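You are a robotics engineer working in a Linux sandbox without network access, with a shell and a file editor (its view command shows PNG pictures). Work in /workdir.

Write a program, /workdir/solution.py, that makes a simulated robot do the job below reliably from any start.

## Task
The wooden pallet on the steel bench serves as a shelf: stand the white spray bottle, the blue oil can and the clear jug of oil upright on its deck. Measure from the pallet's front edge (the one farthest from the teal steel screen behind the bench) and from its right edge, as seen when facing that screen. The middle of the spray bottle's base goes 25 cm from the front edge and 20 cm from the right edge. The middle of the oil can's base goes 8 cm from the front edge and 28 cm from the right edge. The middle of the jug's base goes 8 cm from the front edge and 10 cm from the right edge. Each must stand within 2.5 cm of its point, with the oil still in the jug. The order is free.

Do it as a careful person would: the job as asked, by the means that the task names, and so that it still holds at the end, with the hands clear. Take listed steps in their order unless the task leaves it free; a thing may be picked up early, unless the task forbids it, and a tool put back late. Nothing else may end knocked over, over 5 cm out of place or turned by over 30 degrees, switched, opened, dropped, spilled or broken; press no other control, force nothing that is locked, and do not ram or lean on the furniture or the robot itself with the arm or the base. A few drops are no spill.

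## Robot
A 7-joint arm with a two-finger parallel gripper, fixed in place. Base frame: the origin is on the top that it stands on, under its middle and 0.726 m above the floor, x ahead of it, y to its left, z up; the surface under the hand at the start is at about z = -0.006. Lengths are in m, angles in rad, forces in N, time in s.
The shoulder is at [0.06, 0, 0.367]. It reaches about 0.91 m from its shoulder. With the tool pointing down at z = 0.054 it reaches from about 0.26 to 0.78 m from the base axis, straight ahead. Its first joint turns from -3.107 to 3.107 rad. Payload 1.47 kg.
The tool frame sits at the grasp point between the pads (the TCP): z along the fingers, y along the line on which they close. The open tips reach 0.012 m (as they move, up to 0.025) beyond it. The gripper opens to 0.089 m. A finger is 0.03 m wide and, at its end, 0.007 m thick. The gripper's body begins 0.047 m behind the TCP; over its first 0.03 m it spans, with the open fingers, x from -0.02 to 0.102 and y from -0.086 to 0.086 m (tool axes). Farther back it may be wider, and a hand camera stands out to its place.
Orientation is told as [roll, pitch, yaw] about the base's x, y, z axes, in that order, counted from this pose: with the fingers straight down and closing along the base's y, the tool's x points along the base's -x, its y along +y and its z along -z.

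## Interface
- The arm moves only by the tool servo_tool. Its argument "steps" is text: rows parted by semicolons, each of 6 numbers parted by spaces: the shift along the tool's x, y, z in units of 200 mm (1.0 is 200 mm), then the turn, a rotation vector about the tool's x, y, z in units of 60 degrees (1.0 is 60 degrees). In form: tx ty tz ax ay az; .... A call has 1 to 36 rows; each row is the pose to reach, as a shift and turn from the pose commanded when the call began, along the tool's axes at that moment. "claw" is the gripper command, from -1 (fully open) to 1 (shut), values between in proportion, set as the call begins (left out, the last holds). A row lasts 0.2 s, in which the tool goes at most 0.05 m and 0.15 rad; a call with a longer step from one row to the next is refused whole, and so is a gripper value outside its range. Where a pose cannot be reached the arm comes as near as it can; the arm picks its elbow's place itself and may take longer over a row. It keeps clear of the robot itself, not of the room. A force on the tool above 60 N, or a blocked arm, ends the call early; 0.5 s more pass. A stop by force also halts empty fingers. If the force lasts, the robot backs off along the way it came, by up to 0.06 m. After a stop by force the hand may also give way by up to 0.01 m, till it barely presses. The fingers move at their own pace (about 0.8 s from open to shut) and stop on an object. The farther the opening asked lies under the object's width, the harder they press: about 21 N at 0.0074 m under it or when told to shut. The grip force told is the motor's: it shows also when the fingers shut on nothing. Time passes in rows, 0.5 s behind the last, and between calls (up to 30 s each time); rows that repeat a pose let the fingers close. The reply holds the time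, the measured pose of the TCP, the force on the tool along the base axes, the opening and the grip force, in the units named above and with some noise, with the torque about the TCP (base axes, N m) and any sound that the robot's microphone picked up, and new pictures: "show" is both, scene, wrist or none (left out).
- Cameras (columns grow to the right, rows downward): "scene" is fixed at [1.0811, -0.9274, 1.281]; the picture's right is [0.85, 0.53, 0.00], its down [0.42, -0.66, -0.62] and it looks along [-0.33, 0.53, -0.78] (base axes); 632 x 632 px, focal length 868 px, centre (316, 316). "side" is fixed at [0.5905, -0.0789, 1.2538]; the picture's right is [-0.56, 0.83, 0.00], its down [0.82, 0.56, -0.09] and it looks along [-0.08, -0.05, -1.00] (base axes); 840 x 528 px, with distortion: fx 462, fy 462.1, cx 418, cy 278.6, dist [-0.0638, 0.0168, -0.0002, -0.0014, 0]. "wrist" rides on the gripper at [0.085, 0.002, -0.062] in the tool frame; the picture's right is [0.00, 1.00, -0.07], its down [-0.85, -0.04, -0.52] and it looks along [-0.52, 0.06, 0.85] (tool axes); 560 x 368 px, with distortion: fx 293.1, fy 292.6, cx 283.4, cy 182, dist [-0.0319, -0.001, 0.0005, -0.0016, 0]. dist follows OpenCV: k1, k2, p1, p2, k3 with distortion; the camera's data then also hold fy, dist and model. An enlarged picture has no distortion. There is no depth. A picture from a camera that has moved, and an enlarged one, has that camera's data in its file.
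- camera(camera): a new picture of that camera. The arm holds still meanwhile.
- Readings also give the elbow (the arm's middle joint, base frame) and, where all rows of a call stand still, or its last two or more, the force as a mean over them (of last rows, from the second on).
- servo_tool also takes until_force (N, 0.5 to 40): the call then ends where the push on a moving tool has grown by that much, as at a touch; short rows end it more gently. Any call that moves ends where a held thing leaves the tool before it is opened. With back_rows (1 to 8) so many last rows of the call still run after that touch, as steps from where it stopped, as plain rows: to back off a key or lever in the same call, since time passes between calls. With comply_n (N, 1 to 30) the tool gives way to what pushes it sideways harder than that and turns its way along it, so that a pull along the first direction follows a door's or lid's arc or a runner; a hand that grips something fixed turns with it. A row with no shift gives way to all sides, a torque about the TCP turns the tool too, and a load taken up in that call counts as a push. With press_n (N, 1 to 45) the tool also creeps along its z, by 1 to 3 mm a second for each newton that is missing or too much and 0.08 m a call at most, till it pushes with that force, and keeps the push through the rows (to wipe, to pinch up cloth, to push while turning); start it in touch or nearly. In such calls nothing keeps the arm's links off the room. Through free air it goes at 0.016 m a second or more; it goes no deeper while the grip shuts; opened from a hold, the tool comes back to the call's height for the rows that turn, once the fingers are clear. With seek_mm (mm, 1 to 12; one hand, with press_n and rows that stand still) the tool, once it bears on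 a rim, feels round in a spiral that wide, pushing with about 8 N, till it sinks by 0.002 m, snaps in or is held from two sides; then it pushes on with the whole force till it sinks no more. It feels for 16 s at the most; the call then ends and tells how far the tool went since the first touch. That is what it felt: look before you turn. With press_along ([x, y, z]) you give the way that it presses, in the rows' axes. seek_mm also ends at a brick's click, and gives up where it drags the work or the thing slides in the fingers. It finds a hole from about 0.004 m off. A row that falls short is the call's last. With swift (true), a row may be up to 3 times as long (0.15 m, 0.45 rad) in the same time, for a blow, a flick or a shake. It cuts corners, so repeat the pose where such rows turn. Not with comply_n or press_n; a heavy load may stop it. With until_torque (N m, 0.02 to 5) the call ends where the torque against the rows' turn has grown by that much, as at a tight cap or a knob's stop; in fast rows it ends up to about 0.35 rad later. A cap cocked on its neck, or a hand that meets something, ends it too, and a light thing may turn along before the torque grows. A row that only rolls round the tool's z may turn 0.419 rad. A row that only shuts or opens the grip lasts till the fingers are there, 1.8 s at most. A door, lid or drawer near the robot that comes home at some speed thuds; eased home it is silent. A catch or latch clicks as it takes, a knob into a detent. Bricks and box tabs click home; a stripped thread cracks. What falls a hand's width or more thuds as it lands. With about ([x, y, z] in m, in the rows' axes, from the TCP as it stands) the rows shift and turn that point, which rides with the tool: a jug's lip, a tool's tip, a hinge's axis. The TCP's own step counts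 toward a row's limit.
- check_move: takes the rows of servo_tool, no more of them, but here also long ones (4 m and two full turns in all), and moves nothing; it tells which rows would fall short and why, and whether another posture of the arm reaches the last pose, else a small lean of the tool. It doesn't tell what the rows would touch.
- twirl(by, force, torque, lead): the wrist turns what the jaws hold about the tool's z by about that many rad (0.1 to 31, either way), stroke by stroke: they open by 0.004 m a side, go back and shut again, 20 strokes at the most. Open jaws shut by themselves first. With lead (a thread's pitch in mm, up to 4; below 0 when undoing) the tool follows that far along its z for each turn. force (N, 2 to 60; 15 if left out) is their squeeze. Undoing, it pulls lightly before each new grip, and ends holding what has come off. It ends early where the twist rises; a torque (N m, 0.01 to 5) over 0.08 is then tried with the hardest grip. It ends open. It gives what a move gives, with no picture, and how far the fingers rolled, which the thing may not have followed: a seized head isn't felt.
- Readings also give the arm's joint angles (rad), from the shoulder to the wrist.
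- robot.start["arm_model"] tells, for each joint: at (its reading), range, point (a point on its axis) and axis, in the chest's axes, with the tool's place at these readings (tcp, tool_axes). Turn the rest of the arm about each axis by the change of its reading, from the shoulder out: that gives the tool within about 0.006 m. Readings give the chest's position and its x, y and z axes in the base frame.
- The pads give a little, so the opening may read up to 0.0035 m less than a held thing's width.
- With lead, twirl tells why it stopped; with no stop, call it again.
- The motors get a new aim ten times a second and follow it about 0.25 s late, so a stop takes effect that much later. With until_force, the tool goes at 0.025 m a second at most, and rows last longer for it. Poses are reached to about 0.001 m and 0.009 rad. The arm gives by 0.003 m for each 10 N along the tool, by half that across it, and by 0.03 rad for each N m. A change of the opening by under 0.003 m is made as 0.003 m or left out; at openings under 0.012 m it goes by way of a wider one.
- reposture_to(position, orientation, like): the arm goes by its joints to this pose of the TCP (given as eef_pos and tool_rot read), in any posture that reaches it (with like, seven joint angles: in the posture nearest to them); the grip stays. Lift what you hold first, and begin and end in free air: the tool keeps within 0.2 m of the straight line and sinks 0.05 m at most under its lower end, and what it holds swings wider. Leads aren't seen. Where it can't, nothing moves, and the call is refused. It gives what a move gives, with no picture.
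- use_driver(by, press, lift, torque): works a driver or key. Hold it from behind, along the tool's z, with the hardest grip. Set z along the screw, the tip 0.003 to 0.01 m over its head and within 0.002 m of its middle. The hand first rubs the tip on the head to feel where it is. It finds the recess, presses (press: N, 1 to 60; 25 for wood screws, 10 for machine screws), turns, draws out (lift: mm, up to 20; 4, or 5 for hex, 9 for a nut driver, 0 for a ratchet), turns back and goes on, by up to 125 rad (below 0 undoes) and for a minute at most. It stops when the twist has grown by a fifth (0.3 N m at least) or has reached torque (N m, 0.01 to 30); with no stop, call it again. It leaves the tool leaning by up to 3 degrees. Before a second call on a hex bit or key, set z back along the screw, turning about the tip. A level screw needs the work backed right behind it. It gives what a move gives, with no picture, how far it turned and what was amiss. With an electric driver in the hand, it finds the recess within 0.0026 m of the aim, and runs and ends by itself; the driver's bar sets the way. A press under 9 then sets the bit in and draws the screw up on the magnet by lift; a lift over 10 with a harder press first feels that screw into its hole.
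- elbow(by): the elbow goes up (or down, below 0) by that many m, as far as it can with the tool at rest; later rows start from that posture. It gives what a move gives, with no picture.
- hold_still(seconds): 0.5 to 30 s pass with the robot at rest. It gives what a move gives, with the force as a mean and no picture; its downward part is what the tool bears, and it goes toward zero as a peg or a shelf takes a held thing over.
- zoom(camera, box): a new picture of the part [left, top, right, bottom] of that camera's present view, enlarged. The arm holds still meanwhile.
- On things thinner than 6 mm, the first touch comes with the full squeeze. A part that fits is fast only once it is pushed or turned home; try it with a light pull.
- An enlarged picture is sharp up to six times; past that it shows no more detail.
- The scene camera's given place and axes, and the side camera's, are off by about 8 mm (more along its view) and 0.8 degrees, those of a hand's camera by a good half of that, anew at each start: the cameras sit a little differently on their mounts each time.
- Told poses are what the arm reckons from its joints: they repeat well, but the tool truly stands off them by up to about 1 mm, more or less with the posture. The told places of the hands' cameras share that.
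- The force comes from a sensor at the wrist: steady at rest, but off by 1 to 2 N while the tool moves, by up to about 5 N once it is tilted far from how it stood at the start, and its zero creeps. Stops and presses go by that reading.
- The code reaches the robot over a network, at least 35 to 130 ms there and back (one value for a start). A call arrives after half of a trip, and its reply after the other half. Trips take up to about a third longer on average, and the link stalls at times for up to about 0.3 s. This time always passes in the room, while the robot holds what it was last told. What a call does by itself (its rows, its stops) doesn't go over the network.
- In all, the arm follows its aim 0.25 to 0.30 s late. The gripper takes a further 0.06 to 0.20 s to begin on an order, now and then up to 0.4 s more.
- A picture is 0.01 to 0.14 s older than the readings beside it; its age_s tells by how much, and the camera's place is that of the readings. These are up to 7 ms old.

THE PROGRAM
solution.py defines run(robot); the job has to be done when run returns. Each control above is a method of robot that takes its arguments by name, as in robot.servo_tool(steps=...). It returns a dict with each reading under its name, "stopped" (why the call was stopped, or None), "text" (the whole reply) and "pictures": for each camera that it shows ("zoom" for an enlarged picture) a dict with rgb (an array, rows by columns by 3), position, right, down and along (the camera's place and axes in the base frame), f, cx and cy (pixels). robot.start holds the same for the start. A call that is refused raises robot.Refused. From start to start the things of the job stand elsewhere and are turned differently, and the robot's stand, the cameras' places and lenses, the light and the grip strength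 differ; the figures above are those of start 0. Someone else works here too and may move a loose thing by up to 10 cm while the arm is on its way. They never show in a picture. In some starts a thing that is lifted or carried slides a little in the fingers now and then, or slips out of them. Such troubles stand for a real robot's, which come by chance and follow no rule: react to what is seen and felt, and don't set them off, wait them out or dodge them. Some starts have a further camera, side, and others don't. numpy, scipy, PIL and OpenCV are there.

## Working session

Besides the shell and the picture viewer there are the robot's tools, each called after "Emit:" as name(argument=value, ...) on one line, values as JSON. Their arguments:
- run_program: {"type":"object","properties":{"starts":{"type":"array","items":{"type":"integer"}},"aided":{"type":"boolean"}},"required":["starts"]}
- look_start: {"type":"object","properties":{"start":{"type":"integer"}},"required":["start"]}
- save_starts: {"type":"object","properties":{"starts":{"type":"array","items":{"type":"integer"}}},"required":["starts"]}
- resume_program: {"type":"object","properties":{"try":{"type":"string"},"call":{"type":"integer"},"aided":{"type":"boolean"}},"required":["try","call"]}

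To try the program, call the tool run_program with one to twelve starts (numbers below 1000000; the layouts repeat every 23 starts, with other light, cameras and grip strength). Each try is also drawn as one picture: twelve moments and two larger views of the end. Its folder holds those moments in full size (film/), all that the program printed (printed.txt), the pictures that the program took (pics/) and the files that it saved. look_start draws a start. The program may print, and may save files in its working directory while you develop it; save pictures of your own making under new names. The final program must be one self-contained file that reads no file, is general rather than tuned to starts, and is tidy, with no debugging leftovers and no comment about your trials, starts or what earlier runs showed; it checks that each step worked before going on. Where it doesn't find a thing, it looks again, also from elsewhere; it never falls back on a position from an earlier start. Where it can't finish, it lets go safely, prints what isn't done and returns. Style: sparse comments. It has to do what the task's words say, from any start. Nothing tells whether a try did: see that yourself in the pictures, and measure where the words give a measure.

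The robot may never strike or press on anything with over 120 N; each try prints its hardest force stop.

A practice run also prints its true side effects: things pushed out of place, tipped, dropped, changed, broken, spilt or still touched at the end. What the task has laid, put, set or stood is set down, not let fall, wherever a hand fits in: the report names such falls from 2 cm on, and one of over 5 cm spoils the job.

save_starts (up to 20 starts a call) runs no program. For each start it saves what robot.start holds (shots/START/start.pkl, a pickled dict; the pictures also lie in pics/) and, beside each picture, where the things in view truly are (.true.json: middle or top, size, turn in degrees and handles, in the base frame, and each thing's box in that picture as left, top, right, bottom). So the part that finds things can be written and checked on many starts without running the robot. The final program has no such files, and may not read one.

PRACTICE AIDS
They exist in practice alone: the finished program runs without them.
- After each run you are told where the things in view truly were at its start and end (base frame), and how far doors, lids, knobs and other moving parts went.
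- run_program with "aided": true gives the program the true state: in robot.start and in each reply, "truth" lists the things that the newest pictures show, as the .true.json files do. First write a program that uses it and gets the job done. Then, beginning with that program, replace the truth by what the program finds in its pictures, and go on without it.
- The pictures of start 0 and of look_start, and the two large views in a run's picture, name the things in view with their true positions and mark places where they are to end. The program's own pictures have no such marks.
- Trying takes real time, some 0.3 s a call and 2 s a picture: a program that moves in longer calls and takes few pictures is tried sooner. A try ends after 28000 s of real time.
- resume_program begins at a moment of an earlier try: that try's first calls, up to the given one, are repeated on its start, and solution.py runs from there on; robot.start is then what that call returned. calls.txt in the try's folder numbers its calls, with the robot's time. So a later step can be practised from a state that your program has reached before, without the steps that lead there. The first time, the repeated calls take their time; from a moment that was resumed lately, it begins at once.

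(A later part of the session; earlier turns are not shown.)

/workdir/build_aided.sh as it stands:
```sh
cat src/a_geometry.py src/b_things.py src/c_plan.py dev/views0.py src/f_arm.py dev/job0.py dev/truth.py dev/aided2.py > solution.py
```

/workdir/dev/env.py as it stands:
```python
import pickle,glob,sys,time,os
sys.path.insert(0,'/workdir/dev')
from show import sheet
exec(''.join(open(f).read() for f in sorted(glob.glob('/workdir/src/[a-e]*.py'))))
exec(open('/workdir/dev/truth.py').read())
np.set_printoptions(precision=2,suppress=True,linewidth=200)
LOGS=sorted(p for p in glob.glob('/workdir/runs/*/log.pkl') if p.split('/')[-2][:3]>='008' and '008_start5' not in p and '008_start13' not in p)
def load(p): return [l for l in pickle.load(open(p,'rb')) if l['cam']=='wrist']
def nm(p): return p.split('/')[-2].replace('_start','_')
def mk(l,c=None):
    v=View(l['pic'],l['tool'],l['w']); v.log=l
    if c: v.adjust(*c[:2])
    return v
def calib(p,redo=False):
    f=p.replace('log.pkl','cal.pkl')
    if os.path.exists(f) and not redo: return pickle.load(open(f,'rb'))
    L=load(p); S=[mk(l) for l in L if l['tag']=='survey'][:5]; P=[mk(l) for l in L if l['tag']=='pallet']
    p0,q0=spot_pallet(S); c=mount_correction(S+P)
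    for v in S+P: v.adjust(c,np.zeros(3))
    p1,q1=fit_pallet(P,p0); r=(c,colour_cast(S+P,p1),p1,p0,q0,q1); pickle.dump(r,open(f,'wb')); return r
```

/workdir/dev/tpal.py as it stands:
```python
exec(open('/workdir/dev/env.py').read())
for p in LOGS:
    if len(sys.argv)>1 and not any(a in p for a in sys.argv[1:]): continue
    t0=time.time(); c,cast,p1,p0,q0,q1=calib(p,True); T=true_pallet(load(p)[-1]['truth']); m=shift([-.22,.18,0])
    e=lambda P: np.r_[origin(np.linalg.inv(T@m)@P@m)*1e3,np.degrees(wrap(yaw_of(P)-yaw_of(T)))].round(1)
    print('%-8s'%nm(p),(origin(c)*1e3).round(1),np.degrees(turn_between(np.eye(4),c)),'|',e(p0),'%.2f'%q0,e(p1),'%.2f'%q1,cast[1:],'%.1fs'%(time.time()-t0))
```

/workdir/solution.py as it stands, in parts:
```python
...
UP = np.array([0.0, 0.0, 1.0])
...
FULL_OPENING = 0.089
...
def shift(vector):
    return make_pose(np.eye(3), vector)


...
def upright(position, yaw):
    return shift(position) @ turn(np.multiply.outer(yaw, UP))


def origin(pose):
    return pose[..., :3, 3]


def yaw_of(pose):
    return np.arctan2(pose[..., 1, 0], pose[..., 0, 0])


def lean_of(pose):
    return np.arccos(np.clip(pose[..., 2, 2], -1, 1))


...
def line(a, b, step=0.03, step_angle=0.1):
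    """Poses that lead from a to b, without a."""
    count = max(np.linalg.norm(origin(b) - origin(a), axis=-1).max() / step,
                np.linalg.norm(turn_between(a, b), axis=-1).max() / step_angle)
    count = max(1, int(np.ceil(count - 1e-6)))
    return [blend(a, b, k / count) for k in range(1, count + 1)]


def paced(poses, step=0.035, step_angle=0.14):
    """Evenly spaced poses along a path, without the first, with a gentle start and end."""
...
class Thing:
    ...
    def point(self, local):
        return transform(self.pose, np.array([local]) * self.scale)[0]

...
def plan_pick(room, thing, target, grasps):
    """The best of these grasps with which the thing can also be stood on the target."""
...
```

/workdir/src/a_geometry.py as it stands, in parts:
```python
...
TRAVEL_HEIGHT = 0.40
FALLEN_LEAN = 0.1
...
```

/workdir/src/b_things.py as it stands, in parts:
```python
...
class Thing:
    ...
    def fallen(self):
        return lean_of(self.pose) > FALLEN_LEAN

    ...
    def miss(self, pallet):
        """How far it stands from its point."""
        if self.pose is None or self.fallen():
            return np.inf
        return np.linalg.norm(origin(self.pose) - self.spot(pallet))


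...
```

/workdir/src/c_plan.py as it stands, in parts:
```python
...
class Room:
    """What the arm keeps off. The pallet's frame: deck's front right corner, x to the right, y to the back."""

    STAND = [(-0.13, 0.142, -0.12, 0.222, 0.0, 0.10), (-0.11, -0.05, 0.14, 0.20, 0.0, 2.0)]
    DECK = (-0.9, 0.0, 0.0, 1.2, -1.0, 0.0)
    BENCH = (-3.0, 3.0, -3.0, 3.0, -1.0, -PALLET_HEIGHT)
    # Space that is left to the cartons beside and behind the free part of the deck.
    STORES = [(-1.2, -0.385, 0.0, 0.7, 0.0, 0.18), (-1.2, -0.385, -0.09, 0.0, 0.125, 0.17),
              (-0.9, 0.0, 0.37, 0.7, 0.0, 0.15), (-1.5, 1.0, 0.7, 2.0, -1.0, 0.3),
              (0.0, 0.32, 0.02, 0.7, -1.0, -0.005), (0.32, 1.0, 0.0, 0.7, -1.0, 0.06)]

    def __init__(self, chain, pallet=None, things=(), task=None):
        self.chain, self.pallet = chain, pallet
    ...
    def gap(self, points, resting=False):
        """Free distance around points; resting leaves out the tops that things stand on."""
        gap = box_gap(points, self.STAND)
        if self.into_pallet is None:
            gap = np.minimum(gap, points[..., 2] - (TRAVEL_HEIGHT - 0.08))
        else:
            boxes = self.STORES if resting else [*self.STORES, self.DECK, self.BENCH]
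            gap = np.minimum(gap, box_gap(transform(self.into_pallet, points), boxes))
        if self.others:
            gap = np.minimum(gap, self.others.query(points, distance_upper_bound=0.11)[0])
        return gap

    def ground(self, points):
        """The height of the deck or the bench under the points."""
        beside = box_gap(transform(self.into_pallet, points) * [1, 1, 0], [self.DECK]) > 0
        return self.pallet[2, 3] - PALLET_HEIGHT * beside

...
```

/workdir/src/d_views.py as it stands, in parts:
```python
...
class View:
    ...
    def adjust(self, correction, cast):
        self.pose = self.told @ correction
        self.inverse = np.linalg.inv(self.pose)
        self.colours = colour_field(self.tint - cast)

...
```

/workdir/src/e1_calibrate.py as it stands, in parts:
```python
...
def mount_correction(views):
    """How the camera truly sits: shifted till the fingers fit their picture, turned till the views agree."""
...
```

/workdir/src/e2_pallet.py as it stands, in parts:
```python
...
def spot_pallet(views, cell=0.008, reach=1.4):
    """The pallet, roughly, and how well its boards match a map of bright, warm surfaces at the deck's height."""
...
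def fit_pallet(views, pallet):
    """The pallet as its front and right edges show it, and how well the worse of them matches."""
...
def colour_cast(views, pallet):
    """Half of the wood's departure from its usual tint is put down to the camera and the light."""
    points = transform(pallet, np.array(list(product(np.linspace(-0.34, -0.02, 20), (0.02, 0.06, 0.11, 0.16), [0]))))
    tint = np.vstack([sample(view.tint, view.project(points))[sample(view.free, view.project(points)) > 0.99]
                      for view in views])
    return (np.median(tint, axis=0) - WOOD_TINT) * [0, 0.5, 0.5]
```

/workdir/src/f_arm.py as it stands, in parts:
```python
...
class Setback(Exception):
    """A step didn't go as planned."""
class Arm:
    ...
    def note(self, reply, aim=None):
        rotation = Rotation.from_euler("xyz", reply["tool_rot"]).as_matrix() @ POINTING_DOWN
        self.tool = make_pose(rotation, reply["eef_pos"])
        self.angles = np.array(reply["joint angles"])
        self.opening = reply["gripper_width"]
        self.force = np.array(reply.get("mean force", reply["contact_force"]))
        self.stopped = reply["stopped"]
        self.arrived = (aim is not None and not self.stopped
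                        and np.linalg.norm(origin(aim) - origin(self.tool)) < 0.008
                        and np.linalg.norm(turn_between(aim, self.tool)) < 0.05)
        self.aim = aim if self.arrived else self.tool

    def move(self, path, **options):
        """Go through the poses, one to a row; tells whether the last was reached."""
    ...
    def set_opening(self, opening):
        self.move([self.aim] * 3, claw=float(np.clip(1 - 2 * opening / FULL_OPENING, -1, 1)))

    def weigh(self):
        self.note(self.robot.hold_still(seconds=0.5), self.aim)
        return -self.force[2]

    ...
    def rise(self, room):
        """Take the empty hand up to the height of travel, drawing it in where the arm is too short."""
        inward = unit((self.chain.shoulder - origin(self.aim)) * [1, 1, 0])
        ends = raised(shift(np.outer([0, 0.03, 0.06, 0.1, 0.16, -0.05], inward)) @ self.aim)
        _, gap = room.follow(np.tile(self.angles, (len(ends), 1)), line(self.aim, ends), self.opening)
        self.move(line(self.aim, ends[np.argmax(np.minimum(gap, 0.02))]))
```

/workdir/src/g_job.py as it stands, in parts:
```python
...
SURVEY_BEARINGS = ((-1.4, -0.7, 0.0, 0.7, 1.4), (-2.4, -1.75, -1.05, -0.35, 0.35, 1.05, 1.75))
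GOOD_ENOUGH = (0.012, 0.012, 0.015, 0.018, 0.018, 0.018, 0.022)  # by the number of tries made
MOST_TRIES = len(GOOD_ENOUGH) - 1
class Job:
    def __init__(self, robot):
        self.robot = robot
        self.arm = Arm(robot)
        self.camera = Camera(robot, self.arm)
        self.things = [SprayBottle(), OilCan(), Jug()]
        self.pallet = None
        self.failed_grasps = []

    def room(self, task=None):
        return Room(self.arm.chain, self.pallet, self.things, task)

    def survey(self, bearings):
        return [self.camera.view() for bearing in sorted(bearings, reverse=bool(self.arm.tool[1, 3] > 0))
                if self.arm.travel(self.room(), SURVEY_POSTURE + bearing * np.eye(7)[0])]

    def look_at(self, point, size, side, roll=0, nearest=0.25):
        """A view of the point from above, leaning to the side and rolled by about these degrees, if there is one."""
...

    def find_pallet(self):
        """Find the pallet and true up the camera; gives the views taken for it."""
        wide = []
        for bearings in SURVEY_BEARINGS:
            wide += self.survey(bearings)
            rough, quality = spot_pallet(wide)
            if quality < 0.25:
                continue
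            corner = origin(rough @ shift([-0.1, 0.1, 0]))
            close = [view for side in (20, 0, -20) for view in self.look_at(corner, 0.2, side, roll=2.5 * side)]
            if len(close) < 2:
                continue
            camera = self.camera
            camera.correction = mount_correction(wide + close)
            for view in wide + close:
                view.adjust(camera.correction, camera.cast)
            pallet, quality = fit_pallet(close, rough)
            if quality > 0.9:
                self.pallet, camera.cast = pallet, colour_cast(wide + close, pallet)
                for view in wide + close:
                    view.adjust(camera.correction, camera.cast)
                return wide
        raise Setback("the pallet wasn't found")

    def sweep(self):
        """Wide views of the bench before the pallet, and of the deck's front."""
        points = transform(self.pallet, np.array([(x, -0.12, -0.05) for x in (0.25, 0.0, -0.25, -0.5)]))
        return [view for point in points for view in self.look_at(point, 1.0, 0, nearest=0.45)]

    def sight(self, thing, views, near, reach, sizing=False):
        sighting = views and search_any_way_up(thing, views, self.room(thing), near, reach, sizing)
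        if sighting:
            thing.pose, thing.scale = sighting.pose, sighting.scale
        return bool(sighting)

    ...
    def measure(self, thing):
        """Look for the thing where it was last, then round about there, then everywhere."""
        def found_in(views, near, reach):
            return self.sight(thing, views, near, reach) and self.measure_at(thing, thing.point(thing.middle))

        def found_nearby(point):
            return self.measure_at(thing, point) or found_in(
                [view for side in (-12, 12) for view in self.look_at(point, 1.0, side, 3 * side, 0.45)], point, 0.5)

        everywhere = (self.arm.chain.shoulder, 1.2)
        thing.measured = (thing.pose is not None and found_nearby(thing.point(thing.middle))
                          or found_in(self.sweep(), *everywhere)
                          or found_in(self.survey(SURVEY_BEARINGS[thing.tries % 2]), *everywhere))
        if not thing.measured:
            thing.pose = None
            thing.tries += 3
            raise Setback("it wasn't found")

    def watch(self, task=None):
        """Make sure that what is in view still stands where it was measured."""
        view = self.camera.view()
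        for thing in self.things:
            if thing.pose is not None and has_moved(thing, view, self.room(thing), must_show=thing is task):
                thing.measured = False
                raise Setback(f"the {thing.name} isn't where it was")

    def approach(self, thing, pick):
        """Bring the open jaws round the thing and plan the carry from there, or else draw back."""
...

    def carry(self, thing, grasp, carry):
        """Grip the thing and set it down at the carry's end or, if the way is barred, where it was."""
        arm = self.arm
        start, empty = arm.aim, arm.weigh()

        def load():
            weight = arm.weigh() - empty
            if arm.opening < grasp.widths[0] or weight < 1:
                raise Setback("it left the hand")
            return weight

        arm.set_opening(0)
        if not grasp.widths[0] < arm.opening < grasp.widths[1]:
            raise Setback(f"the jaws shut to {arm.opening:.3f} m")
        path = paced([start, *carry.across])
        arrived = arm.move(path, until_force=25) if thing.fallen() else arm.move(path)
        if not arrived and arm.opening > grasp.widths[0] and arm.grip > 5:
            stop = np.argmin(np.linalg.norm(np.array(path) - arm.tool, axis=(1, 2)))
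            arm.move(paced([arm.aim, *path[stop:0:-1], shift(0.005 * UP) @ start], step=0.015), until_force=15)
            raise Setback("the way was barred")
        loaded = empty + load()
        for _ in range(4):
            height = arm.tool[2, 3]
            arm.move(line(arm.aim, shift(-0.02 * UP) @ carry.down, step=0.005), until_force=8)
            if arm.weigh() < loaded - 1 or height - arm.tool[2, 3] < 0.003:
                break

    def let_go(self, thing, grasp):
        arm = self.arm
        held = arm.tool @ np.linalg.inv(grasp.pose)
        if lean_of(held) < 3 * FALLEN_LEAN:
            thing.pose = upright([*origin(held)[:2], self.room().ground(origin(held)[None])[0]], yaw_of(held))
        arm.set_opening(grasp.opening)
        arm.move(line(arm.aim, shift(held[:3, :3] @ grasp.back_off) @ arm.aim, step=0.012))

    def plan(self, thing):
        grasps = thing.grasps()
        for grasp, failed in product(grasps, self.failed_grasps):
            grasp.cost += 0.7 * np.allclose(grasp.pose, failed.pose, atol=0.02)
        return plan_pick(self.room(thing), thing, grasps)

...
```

```bash
cd /workdir && export OMP_NUM_THREADS=1 && grep -h -A2 '^jug' runs/010*/notes.txt | grep -o 'w 0.[0-9]* g [0-9.]*' | tr '\n' ';'; echo; python3 - <<'E'
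s=open('src/g_job.py').read()
i=s.index('    def carry(self'); 
s=s[:i]+'''    def carry(self, thing, grasp, carry):
        """Grip the thing and set it down at the carry's end or, if the way is barred, where it was."""
        arm = self.arm
        start, empty = arm.aim, arm.weigh()
        arm.set_opening(0)
        if not grasp.widths[0] < arm.opening < grasp.widths[1]:
            raise Setback(f"the jaws shut to {arm.opening:.3f} m")
        path = paced([start, *carry.across])
        arrived = arm.move(path, until_force=25) if thing.fallen() else arm.move(path)
        loaded = arm.weigh()
        if (arm.opening < grasp.widths[0] or arm.grip < 5) and (thing.fallen() or loaded < empty + 1.5):
            raise Setback("it left the hand")
        if not arrived:
            stop = np.argmin(np.linalg.norm(np.array(path) - arm.tool, axis=(1, 2)))
            arm.move(paced([arm.aim, *path[:max(stop, 1)][::-1]], step=0.015), until_force=12)
            self.touch_down(start, loaded)
            raise Setback("the way was barred")
        self.touch_down(carry.down, loaded)

    def touch_down(self, pose, loaded):
        """Lower the held thing toward the pose, and past it, till something bears it."""
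        arm = self.arm
        for _ in range(4):
            height = arm.tool[2, 3]
            arm.move(line(arm.aim, shift(-0.02 * UP) @ pose, step=0.005), until_force=8)
            if arm.weigh() < loaded - 1 or height - arm.tool[2, 3] < 0.003:
                break

    def let_go(self, thing, grasp):
        arm = self.arm
        held = arm.tool @ np.linalg.inv(grasp.pose)
        if lean_of(held) < 3 * FALLEN_LEAN:
            thing.pose = upright([*origin(held)[:2], self.room().ground(origin(held)[None])[0]], yaw_of(held))
        arm.set_opening(grasp.opening)
        arm.move(line(arm.aim, shift(held[:3, :3] @ grasp.back_off) @ arm.aim, step=0.012))

    def plan(self, thing):
        grasps = thing.grasps()
        for grasp, failed in product(grasps, self.failed_grasps):
            grasp.cost += 0.7 * np.allclose(grasp.pose, failed.pose, atol=0.02)
        return plan_pick(self.room(thing), thing, grasps)

    def handle(self, thing, pick):
        thing.tries += 1
        thing.measured = False
        self.unchecked = [other for other in self.things if other is not thing]
        try:
            carry = self.approach(thing, pick)
            try:
                self.carry(thing, pick.grasp, carry)
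            finally:
                self.let_go(thing, pick.grasp)
        except Setback as setback:
            print(f"{thing.name}: {setback}")
            self.failed_grasps.append(pick.grasp)
            self.doubt()
        finally:
            self.arm.rise(self.room())
            self.arm.set_opening(FULL_OPENING)

    def doubt(self):
        """Have the things measured again that the arm has worked beside."""
        while self.unchecked:
            self.unchecked.pop().measured = False

    def in_place(self, thing):
        return thing.measured and thing.miss(self.pallet) < GOOD_ENOUGH[min(thing.tries, MOST_TRIES)]

    def step(self):
        """Measure what is in doubt and move one thing; tells whether there may be more to do."""
        for thing in sorted(self.things, key=lambda thing: thing is not self.last):
            if not thing.measured and (thing.pose is not None or thing.tries < MOST_TRIES):
                self.measure(thing)
        for thing in self.things:
            pick = thing.measured and not self.in_place(thing) and thing.tries < MOST_TRIES and self.plan(thing)
            if pick:
                self.handle(thing, pick)
                return True
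        more = bool(self.unchecked)
        self.doubt()
        return more

    def work(self):
        views = self.find_pallet()
        for thing in self.things:
            self.sight(thing, views, self.arm.chain.shoulder, 1.2)
        for _ in range(30):
            try:
                if not self.step():
                    break
            except (Setback, self.robot.Refused) as setback:
                print(setback)
                self.arm.rise(self.room())

    def report(self):
        for thing in self.things:
            if self.in_place(thing):
                print(f"The {thing.name} stands {1000 * thing.miss(self.pallet):.0f} mm from its point.")
            else:
                print(f"Not done: the {thing.name} " + ("wasn't found." if thing.pose is None else "isn't on its point."))


def run(robot):
    job = Job(robot)
    try:
        job.work()
    except (Setback, robot.Refused) as setback:
        print(setback)
    job.report()
'''
s=s.replace('''        self.failed_grasps = []
''','''        self.failed_grasps, self.unchecked, self.last = [], [], None
''').replace('''        thing.measured = False
        self.unchecked =''','''        thing.measured, self.last = False, thing
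        self.unchecked =''').replace('''raise Setback("it wasn't found")''','''raise Setback(f"the {thing.name} wasn't found")''')
open('src/g_job.py','w').write(s)
s=open('src/f_arm.py').read()
s=s.replace('''        self.opening = reply["gripper_width"]
''','''        self.opening, self.grip = reply["gripper_width"], reply["gripper_force"]
''')
open('src/f_arm.py','w').write(s)
E
cat > dev/trace.py <<'E'


# ---- development tracing only
import pickle, time, traceback
np.set_printoptions(precision=3, suppress=True, linewidth=170)
LOG = []; NOTES = open('notes.txt', 'w'); STACK = []; NOW = [0]
def note(*a): print('%6.1f' % NOW[0], ' ' * len(STACK), *a, file=NOTES, flush=True)
def brief(x):
    if isinstance(x, Thing): return x.name
    if isinstance(x, Sighting): return 'at %s yaw %.0f lean %.0f s %s q %.2f' % (origin(x.pose), np.degrees(yaw_of(x.pose)), np.degrees(lean_of(x.pose)), x.scale[:2].round(2), x.quality)
    if isinstance(x, Pick): return 'cost %.2f %s %s' % (x.cost, origin(x.grasp.pose), x.grasp.pose[:3, 2])
    if isinstance(x, Carry): return 'cost %.2f' % x.cost
    if isinstance(x, tuple) and len(x) == 2 and getattr(x[0], 'shape', 0) == (4, 4): return '%s yaw %.1f q %.2f' % (origin(x[0]), np.degrees(yaw_of(x[0])), x[1])
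    if isinstance(x, (bool, np.bool_, type(None))): return str(x)
    return ''
def traced(name, f, show=True):
    def g(*a, **k):
        tag = ' '.join([name] + [x.name for x in a if isinstance(x, Thing)]); STACK.append(tag)
        try: r = f(*a, **k)
        except Exception as e: STACK.pop(); note(tag, 'RAISED', repr(e)); raise
        STACK.pop()
        if show: note(tag, '#%d' % len(LOG), '->', brief(r))
        return r
    return g
for n in ('search', 'has_moved', 'spot_pallet', 'fit_pallet', 'plan_carry'): globals()[n] = traced(n, globals()[n])
for n in ('survey', 'find_pallet', 'sweep', 'measure', 'watch', 'approach', 'carry', 'touch_down', 'let_go', 'plan', 'handle'): setattr(Job, n, traced(n, getattr(Job, n), n in ('plan', 'measure', 'sweep', 'survey')))
class Spy:
    def __init__(s, r): s.r = r; s.start = r.start; s.Refused = r.Refused; s.known = {}
    def __getattr__(s, n):
        def f(**k):
            try: o = getattr(s.r, n)(**k)
            except s.Refused as e: note('REFUSED', n, e); raise
            NOW[0] = o.get('time', NOW[0]); s.known.update({t['name']: t for t in o.get('truth', [])})
            if o['stopped']: note('STOPPED', o['stopped'][:90])
            if 'heard' in o: note('HEARD', o['heard'])
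            if 'eef_pos' in o and any(t.startswith(('carry', 'let_go', 'approach')) for t in STACK) and n != 'reposture_to':
                note(STACK[-1], n, o['eef_pos'], 'w', o['gripper_width'], 'g', o['gripper_force'], 'F', o['contact_force'], 'M', o['moment'])
            for p in o['pictures'].values():
                a = JOB[0].arm; p = dict(p); p['rgb'] = cv2.imencode('.png', p['rgb'])[1]
                LOG.append(dict(tag='/'.join(STACK), cam='wrist', pic=p, tool=a.tool, q=a.angles, w=a.opening, truth=list(s.known.values()), things=[(t.pose, t.scale) for t in JOB[0].things]))
            return o
        return f
JOB = []; _init = Job.__init__; _run = run
def _i(s, r): JOB.append(s); _init(s, r)
Job.__init__ = _i
def run(robot):
    try: _run(Spy(robot))
    finally:
        j = JOB[0]
        pickle.dump(dict(log=LOG, cal=(j.camera.correction, j.camera.cast, j.pallet), things=[(t.pose, t.scale) for t in j.things], start={k: v for k, v in robot.start.items() if k != 'pictures'}), open('trace.pkl', 'wb'))
E
cat > build.sh <<'E'
cat src/[a-g]*.py "$@" > solution.py && python3 -m py_compile solution.py
E
sh build.sh dev/trace.py; wc solution.py
```

```text
w 0.0064 g 24.9;w 0.0064 g 25.0;w 0.0049 g 26.3;w 0.0049 g 27.0;w 0.0059 g 19.9;w 0.0059 g 19.5;w 0.0048 g 27.1;w 0.0048 g 26.8;w 0.0047 g 24.7;w 0.0047 g 25.1;w 0.0073 g 27.7;w 0.0067 g 27.7;w 0.0051 g 27.2;w 0.0051 g 27.0;w 0.006 g 27.4;w 0.0048 g 26.8;w 0.0053 g 27.2;w 0.0053 g 27.4;
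 1426  8039 71614 solution.py
```

Emit:
run_program(starts=[4,713,309])

```text
start 4: the program ran to its end; ended at 31 s after 24 calls; force stops 0; side effects: none; picture: runs/011_start4/film.png
truly, at the start (base frame, m): spray bottle middle [0.608, 0.256, 0.127], turned -138.0 degrees; front of the pallet top [0.866, 0.166, 0.122], turned -141.0 degrees; oil can middle [0.533, 0.384, 0.09], turned -49.0 degrees; oil jug middle [0.239, 0.054, 0.065], turned -136.0 degrees; flapped carton near flap middle [0.293, -0.151, 0.086], turned to 186.0 degrees (shut 0.0, open 186.0); flapped carton left flap middle [0.461, -0.217, 0.121], turned to 130.0 degrees (shut 0.0, open 130.0); crumpled plastic bag middle [0.372, -0.286, 0.114]
truly, at the end (base frame, m): spray bottle middle [0.608, 0.256, 0.127], turned -138.0 degrees; front of the pallet top [0.866, 0.166, 0.122], turned -141.0 degrees; oil can middle [0.533, 0.384, 0.09], turned -49.0 degrees; oil jug middle [0.239, 0.054, 0.065], turned -136.0 degrees
truly, parts that move: flapped carton near flap turns from 0 (shut) to 186 (open) degrees: 186 at the start, 186 to 186 on the way, 186 at the end; flapped carton left flap turns from 0 (shut) to 130 (open) degrees: 130 at the start, 130 to 130 on the way, 130 at the end; spray bottle trigger turns from 0 (shut) to 20 (open) degrees: -0 at the start, -0 to -0 on the way, -0 at the end
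the pallet wasn't found
Not done: the spray bottle wasn't found.
Not done: the oil can wasn't found.
Not done: the jug wasn't found.

start 713: the program ran to its end; ended at 28 s after 24 calls; force stops 0; side effects: none; picture: runs/011_start713/film.png
truly, at the start (base frame, m): spray bottle middle [0.574, -0.081, 0.129], turned -176.0 degrees; front of the pallet top [0.626, -0.413, 0.124], turned -180.0 degrees; oil can middle [0.883, 0.035, 0.08], turned -93.0 degrees; oil jug middle [0.27, 0.058, 0.067], turned 178.0 degrees; steel sleeve middle [0.22, -0.391, 0.085], turned 139.0 degrees; rusty steel sleeve middle [0.173, -0.404, 0.087], turned 152.0 degrees; steel sleeve middle [0.272, -0.364, 0.069], turned -56.0 degrees; steel sleeve middle [0.253, -0.433, 0.075], turned -159.0 degrees; steel sleeve middle [0.293, -0.346, 0.064], turned -3.0 degrees; steel sleeve middle [0.23, -0.387, 0.062], turned -85.0 degrees; steel sleeve middle [0.189, -0.377, 0.061], turned -57.0 degrees; steel sleeve middle [0.158, -0.374, 0.06], turned -3.0 degrees; steel sleeve middle [0.227, -0.347, 0.045], turned 177.0 degrees; steel sleeve middle [0.278, -0.44, 0.06], turned -78.0 degrees; steel sleeve middle [0.181, -0.321, 0.048], turned 2.0 degrees; steel sleeve middle [0.249, -0.394, 0.044], turned -89.0 degrees
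truly, at the end (base frame, m): spray bottle middle [0.574, -0.081, 0.129], turned -176.0 degrees; front of the pallet top [0.626, -0.413, 0.124], turned -180.0 degrees; oil can middle [0.883, 0.035, 0.08], turned -93.0 degrees; oil jug middle [0.27, 0.058, 0.067], turned 178.0 degrees
truly, parts that move: spray bottle trigger turns from 0 (shut) to 20 (open) degrees: -0 at the start, -0 to -0 on the way, -0 at the end
the pallet wasn't found
Not done: the spray bottle wasn't found.
Not done: the oil can wasn't found.
Not done: the jug wasn't found.

start 309: the program ran to its end; ended at 33 s after 25 calls; force stops 0; side effects: none; picture: runs/011_start309/film.png
truly, at the start (base frame, m): spray bottle middle [0.354, 0.476, 0.128], turned -135.0 degrees; front of the pallet top [0.816, 0.283, 0.123], turned -134.0 degrees; oil can middle [0.588, 0.476, 0.09], turned -47.0 degrees; oil jug middle [0.296, 0.22, 0.065], turned -138.0 degrees; steel sleeve middle [0.501, 0.077, 0.063], turned 47.0 degrees; steel sleeve middle [0.502, 0.049, 0.068], turned -6.0 degrees; steel sleeve middle [0.489, -0.008, 0.083], turned -171.0 degrees; steel sleeve middle [0.411, 0.006, 0.047], turned 52.0 degrees; rusty steel sleeve middle [0.469, -0.053, 0.086], turned -157.0 degrees; steel sleeve middle [0.459, 0.026, 0.044], turned -133.0 degrees; steel sleeve middle [0.459, -0.023, 0.06], turned -6.0 degrees; steel sleeve middle [0.493, 0.002, 0.061], turned -34.0 degrees; spray bottle trigger middle [0.38, 0.502, 0.218], turned to -0.0 degrees (shut 0.0, open 20.0); steel sleeve middle [0.437, -0.045, 0.059], turned 47.0 degrees; flapped carton near flap middle [0.286, -0.102, 0.087], turned to 186.0 degrees (shut 0.0, open 186.0); steel sleeve middle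 [0.506, 0.047, 0.041], turned -26.0 degrees
truly, at the end (base frame, m): spray bottle middle [0.354, 0.476, 0.128], turned -135.0 degrees; front of the pallet top [0.816, 0.283, 0.123], turned -134.0 degrees; oil can middle [0.588, 0.476, 0.09], turned -47.0 degrees; oil jug middle [0.296, 0.22, 0.065], turned -138.0 degrees
truly, parts that move: spray bottle trigger turns from 0 (shut) to 20 (open) degrees: -0 at the start, -0 to -0 on the way, -0 at the end; flapped carton near flap turns from 0 (shut) to 186 (open) degrees: 186 at the start, 186 to 186 on the way, 186 at the end
the pallet wasn't found
Not done: the spray bottle wasn't found.
Not done: the oil can wasn't found.
Not done: the jug wasn't found.
```

```bash
cd /workdir && cat runs/011_start*/notes.txt; OMP_NUM_THREADS=1 python3 dev/tpal.py 008_start4 713
```

```text
  14.0   survey #5 -> 
  14.0   spot_pallet #5 -> [0.515 0.243 0.125] yaw -135.0 q 0.51
  32.9   survey #12 -> 
  32.9   spot_pallet #12 -> [0.515 0.243 0.125] yaw -135.0 q 0.50
  32.9  find_pallet RAISED Setback("the pallet wasn't found")
  14.1   survey #5 -> 
  14.1   spot_pallet #5 -> [0.569 0.157 0.125] yaw -138.0 q 0.47
  30.5   survey #12 -> 
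  30.5   spot_pallet #12 -> [0.57  0.173 0.125] yaw -141.0 q 0.46
  30.5  find_pallet RAISED Setback("the pallet wasn't found")
  13.7   survey #5 -> 
  13.7   spot_pallet #5 -> [ 0.4   -0.224  0.125] yaw 180.0 q 0.56
  27.9   survey #12 -> 
  27.9   spot_pallet #12 -> [ 0.4   -0.224  0.125] yaw 180.0 q 0.57
  27.9  find_pallet RAISED Setback("the pallet wasn't found")
008_4    [ 3.4 -0.7  0.8] [0.07 0.19 0.18] | [10.5 -7.5  3.   0. ] 0.48 [-0.6  0.8 -0.5  0.1] 1.45 [-0.    0.01] 2.3s
010_713  [-0.2 -4.2  7.8] [ 0.14 -0.03 -0.11] | [11.  -4.5  1.   0. ] 0.56 [ 0.2 -1.5 -2.6  0.4] 1.57 [-0.02  0.02] 2.2s
```

```bash
cd /workdir && cat runs/011_start4/calls.txt | cut -c1-150 | head -14; diff dev/job0.py /tmp/src_bak1/g_job.py; cat dev/views0.py; cat > /tmp/t.py <<'E'
import pickle,glob
exec(''.join(open(f).read() for f in sorted(glob.glob('/workdir/src/[a-g]*.py'))))
class R:
    start=pickle.load(open('shots/4/start.pkl','rb')); Refused=KeyError
j=Job(R); print(j.camera.mount.round(3))
j.arm.travel=lambda room,a: print('travel',a)
print(j.look_at(np.array([.65,.24,.125]),.2,20,50))
E
python3 /tmp/t.py
```

```text
1 5.3 s reposture_to
2 5.3 s camera
3 7.8 s reposture_to
4 7.9 s camera
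5 9.6 s reposture_to
6 9.7 s camera
7 12.2 s reposture_to
8 12.3 s camera
9 14.1 s reposture_to
10 14.2 s camera
11 16.6 s reposture_to
12 16.7 s camera
13 19.2 s reposture_to
14 19.3 s camera


# ---------------------------------------------------------------- the hand camera

def camera_pose(picture):
    rotation = Rotation.from_matrix(np.array([picture["right"], picture["down"], picture["along"]]).T)
    return make_pose(rotation.as_matrix(), picture["position"])


class View:
    def __init__(self, picture, correction, tool, opening):
        self.picture, self.tool, self.opening = picture, tool, opening


class Camera:
    def __init__(self, robot, arm):
        self.robot, self.arm = robot, arm
        self.lens = robot.start["pictures"]["wrist"]
        self.mount = np.linalg.inv(arm.tool) @ camera_pose(self.lens)
        self.correction = np.eye(4)

    def view(self, half_angle=None):
        """A picture, enlarged to reach this far (as a tangent) above and below its middle."""
        height, width = self.lens["rgb"].shape[:2]
        share = 1.0 if half_angle is None else 2 * half_angle * self.lens["f"] / height
        if share > 0.9:
            picture = self.robot.camera(camera="wrist")["pictures"]["wrist"]
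        else:
            box = [round(size * (1 + way * share) / 2) for way in (-1, 1) for size in (width, height)]
            picture = self.robot.zoom(camera="wrist", box=box)["pictures"]["zoom"]
        return View(picture, self.correction, self.arm.tool, self.arm.opening)
[[ 0.089 -0.814 -0.574  0.085]
 [ 0.996  0.091  0.025 -0.005]
 [ 0.032 -0.573  0.819 -0.062]
 [ 0.     0.     0.     1.   ]]
[]
```

```bash
cd /workdir && python3 - <<'E'
s=open('src/g_job.py').read()
i=s.index('    def find_pallet'); j=s.index('    def sweep')
s=s[:i]+'''    def find_pallet(self):
        """Find the pallet and true up the camera; gives the wide views taken for it."""
        camera, wide = self.camera, []
        for bearings in SURVEY_BEARINGS:
            wide += self.survey(bearings)
            self.pallet, quality = spot_pallet(wide)
            corner = origin(self.pallet @ shift([-0.1, 0.1, 0]))
            sides = (20, 0, -20) if quality > 0.25 else ()
            close = [view for side in sides for view in self.look_at(corner, 0.2, side, roll=2.5 * side)]
            if len(close) > 1:
                camera.adjust(wide + close, mount_correction(wide + close), camera.cast)
                self.pallet, quality = fit_pallet(close, self.pallet)
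                if quality > 0.9:
                    camera.adjust(wide, camera.correction, colour_cast(wide + close, self.pallet))
                    return wide
            self.pallet = None
        raise Setback("the pallet wasn't found")

'''+s[j:]
open('src/g_job.py','w').write(s)
s=open('src/d_views.py').read()
s=s.replace('''    def view(self, half_angle=None):''','''    def adjust(self, views, correction, cast):
        self.correction, self.cast = correction, cast
        for view in views:
            view.adjust(correction, cast)

    def view(self, half_angle=None):''')
open('src/d_views.py','w').write(s)
s=open('src/c_plan.py').read()
s=s.replace("points[..., 2] - (TRAVEL_HEIGHT - 0.08))","points[..., 2] - self.UNKNOWN_HEIGHT)").replace('''    DECK = (''','''    UNKNOWN_HEIGHT = 0.28  # all below this is shunned till the pallet is found
    DECK = (''')
open('src/c_plan.py','w').write(s)
E
sh build.sh dev/trace.py; python3 /tmp/t.py
```

```text
[[ 0.089 -0.814 -0.574  0.085]
 [ 0.996  0.091  0.025 -0.005]
 [ 0.032 -0.573  0.819 -0.062]
 [ 0.     0.     0.     1.   ]]
travel [ 0.03528806  0.29192222 -0.14423146  1.85560805  1.15043761  1.15355793
 -1.78591896]
travel [ 0.58147594  0.33781648 -0.87674487  1.74549153  1.2513155   1.43632731
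 -1.73002475]
travel [-0.77229273  0.25607902  0.64233193  1.60786127  0.84544551  1.30240615
 -1.46912543]
travel [-0.29730856 -0.09939568 -0.02896558  2.08604525  1.1655313   1.2986656
 -1.86247585]
[]
```

Emit:
run_program(starts=[4,713])

```text
start 4: the program ran to its end; ended at 382 s after 209 calls; force stops 0; side effects: none; picture: runs/012_start4/film.png
truly, at the start (base frame, m): spray bottle middle [0.608, 0.256, 0.127], turned -138.0 degrees; front of the pallet top [0.866, 0.166, 0.122], turned -141.0 degrees; oil can middle [0.533, 0.384, 0.09], turned -49.0 degrees; oil jug middle [0.239, 0.054, 0.065], turned -136.0 degrees; flapped carton near flap middle [0.293, -0.151, 0.086], turned to 186.0 degrees (shut 0.0, open 186.0); flapped carton left flap middle [0.461, -0.217, 0.121], turned to 130.0 degrees (shut 0.0, open 130.0); crumpled plastic bag middle [0.372, -0.286, 0.114]
truly, at the end (base frame, m): spray bottle middle [0.906, 0.107, 0.257], turned -173.0 degrees; front of the pallet top [0.866, 0.166, 0.122], turned -141.0 degrees; oil can middle [0.882, 0.284, 0.22], turned 174.0 degrees; oil jug middle [0.706, 0.162, 0.195], turned -110.0 degrees; spray bottle trigger middle [0.942, 0.112, 0.347], turned to -0.0 degrees (shut 0.0, open 20.0); lined carton right flap middle [1.033, 0.257, 0.229], turned to 256.0 degrees (shut 0.0, open 256.0); paper wrapper middle [0.997, 0.397, 0.157], its own corners [[0.971, 0.354, 0.159], [1.035, 0.424, 0.159], [1.023, 0.44, 0.152], [0.954, 0.373, 0.152]], 29% lying open; lined carton near flap middle [0.985, 0.524, 0.267], turned to 186.0 degrees (shut 0.0, open 186.0); paper wrapper middle [0.986, 0.409, 0.137], its own corners [[1.011, 0.451, 0.141], [0.945, 0.382,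 0.141], [0.961, 0.364, 0.13], [1.028, 0.433, 0.132]], 30% lying open; paper wrapper middle [1.018, 0.376, 0.158], its own corners [[1.045, 0.418, 0.163], [0.979, 0.349, 0.162], [0.992, 0.333, 0.15], [1.061, 0.4, 0.15]], 28% lying open; paper wrapper middle [1.01, 0.384, 0.137], its own corners [[0.984, 0.342, 0.142], [1.05, 0.411, 0.142], [1.034, 0.428, 0.13], [0.967, 0.359, 0.132]], 29% lying open; paper wrapper middle [1.029, 0.365, 0.137], its own corners [[1.055, 0.407, 0.142], [0.989, 0.338, 0.141], [1.005, 0.321, 0.13], [1.072, 0.39, 0.132]], 28% lying open; paper wrapper middle [1.062, 0.332, 0.158], its own corners [[1.036, 0.289, 0.16], [1.099, 0.359, 0.16], [1.088, 0.375, 0.152], [1.019, 0.308, 0.152]], 28% lying open; paper wrapper middle [1.052, 0.342, 0.137], its own corners [[1.026, 0.3, 0.143], [1.092, 0.369, 0.142], [1.078, 0.384, 0.13], [1.01, 0.316, 0.13]], 29% lying open; paper wrapper middle [1.083, 0.311, 0.158], its own corners [[1.109, 0.353, 0.161], [1.044, 0.284, 0.16], [1.057, 0.269, 0.148], [1.126, 0.335, 0.149]], 29% lying open; paper wrapper middle [1.072, 0.322, 0.137], its own corners [[1.097, 0.365, 0.14], [1.031, 0.296, 0.14], [1.048, 0.277, 0.131], [1.115, 0.347, 0.133]], 29% lying open
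truly, parts that move: flapped carton near flap turns from 0 (shut) to 186 (open) degrees: 186 at the start, 186 to 186 on the way, 186 at the end; flapped carton left flap turns from 0 (shut) to 130 (open) degrees: 130 at the start, 130 to 130 on the way, 130 at the end; spray bottle trigger turns from 0 (shut) to 20 (open) degrees: -0 at the start, -0 to -0 on the way, -0 at the end; lined carton right flap turns from 0 (shut) to 256 (open) degrees: 256 at the start, 256 to 256 on the way, 256 at the end; lined carton near flap turns from 0 (shut) to 186 (open) degrees: 186 at the start, 186 to 186 on the way, 186 at the end; flapped carton right flap turns from 0 (shut) to 178 (open) degrees: 178 at the start, 178 to 178 on the way, 178 at the end
spray bottle: the jaws shut to 0.032 m
spray bottle: it left the hand
The spray bottle stands 7 mm from its point.
The oil can stands 3 mm from its point.
The jug stands 3 mm from its point.

start 713: the program ran to its end; ended at 210 s after 118 calls; force stops 0; side effects: none; picture: runs/012_start713/film.png
truly, at the start (base frame, m): spray bottle middle [0.574, -0.081, 0.129], turned -176.0 degrees; front of the pallet top [0.626, -0.413, 0.124], turned -180.0 degrees; oil can middle [0.883, 0.035, 0.08], turned -93.0 degrees; oil jug middle [0.27, 0.058, 0.067], turned 178.0 degrees; steel sleeve middle [0.22, -0.391, 0.085], turned 139.0 degrees; rusty steel sleeve middle [0.173, -0.404, 0.087], turned 152.0 degrees; steel sleeve middle [0.272, -0.364, 0.069], turned -56.0 degrees; steel sleeve middle [0.253, -0.433, 0.075], turned -159.0 degrees; steel sleeve middle [0.293, -0.346, 0.064], turned -3.0 degrees; steel sleeve middle [0.23, -0.387, 0.062], turned -85.0 degrees; steel sleeve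 middle [0.189, -0.377, 0.061], turned -57.0 degrees; steel sleeve middle [0.158, -0.374, 0.06], turned -3.0 degrees; steel sleeve middle [0.227, -0.347, 0.045], turned 177.0 degrees; steel sleeve middle [0.278, -0.44, 0.06], turned -78.0 degrees; steel sleeve middle [0.181, -0.321, 0.048], turned 2.0 degrees; steel sleeve middle [0.249, -0.394, 0.044], turned -89.0 degrees
truly, at the end (base frame, m): spray bottle middle [0.617, -0.48, 0.259], turned 150.0 degrees; front of the pallet top [0.626, -0.413, 0.124], turned -180.0 degrees; oil can middle [0.699, -0.291, 0.21], turned -119.0 degrees; oil jug middle [0.503, -0.293, 0.197], turned 124.0 degrees; spray bottle trigger middle [0.649, -0.498, 0.349], turned to -0.0 degrees (shut 0.0, open 20.0); lined carton right flap middle [0.814, -0.446, 0.231], turned to 256.0 degrees (shut 0.0, open 256.0); paper wrapper middle [0.873, -0.315, 0.159], its own corners [[0.827, -0.332, 0.161], [0.92, -0.318, 0.161], [0.921, -0.298, 0.154], [0.825, -0.306, 0.154]], 29% lying open; lined carton near flap middle [0.944, -0.208, 0.269], turned to 186.0 degrees (shut 0.0, open 186.0); paper wrapper middle [0.872, -0.299, 0.139], its own corners [[0.918, -0.282, 0.143], [0.824, -0.294, 0.143], [0.825, -0.318, 0.132], [0.92, -0.306, 0.134]], 30% lying open; paper wrapper middle [0.877, -0.345, 0.16], its own corners [[0.924, -0.329, 0.165], [0.829, -0.341, 0.164], [0.83, -0.361, 0.152], [0.925, -0.352, 0.152]], 28% lying open; paper wrapper middle [0.875, -0.333, 0.139], its own corners [[0.829, -0.35, 0.144], [0.923, -0.338, 0.144], [0.922, -0.314, 0.132], [0.826, -0.326, 0.134]], 29% lying open; paper wrapper middle [0.878, -0.36, 0.139], its own corners [[0.925, -0.343, 0.144], [0.83, -0.355, 0.143], [0.832, -0.379, 0.132], [0.927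, -0.367, 0.134]], 28% lying open; paper wrapper middle [0.883, -0.406, 0.16], its own corners [[0.836, -0.423, 0.162], [0.929, -0.408, 0.162], [0.93, -0.389, 0.154], [0.834, -0.398, 0.154]], 28% lying open; paper wrapper middle [0.882, -0.393, 0.139], its own corners [[0.835, -0.409, 0.145], [0.93, -0.396, 0.144], [0.928, -0.375, 0.132], [0.833, -0.386, 0.132]], 29% lying open; loose paper wrapper middle [0.714, -0.171, 0.003], its own corners [[0.759, -0.149, -0.001], [0.665, -0.17, -0.002], [0.672, -0.204, -0.006], [0.766, -0.183, -0.004]], 38% lying open; paper wrapper middle [0.887, -0.436, 0.16], its own corners [[0.933, -0.419, 0.163], [0.84, -0.432, 0.162], [0.839, -0.452, 0.15], [0.935, -0.444, 0.151]], 29% lying open
truly, parts that move: spray bottle trigger turns from 0 (shut) to 20 (open) degrees: -0 at the start, -0 to -0 on the way, -0 at the end; lined carton near flap turns from 0 (shut) to 186 (open) degrees: 186 at the start, 186 to 186 on the way, 186 at the end; lined carton right flap turns from 0 (shut) to 256 (open) degrees: 256 at the start, 256 to 256 on the way, 256 at the end; waste carton right flap turns from 0 (shut) to 174 (open) degrees: 174 at the start, 174 to 174 on the way, 174 at the end
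The spray bottle stands 3 mm from its point.
The oil can stands 8 mm from its point.
The jug stands 4 mm from its point.
```

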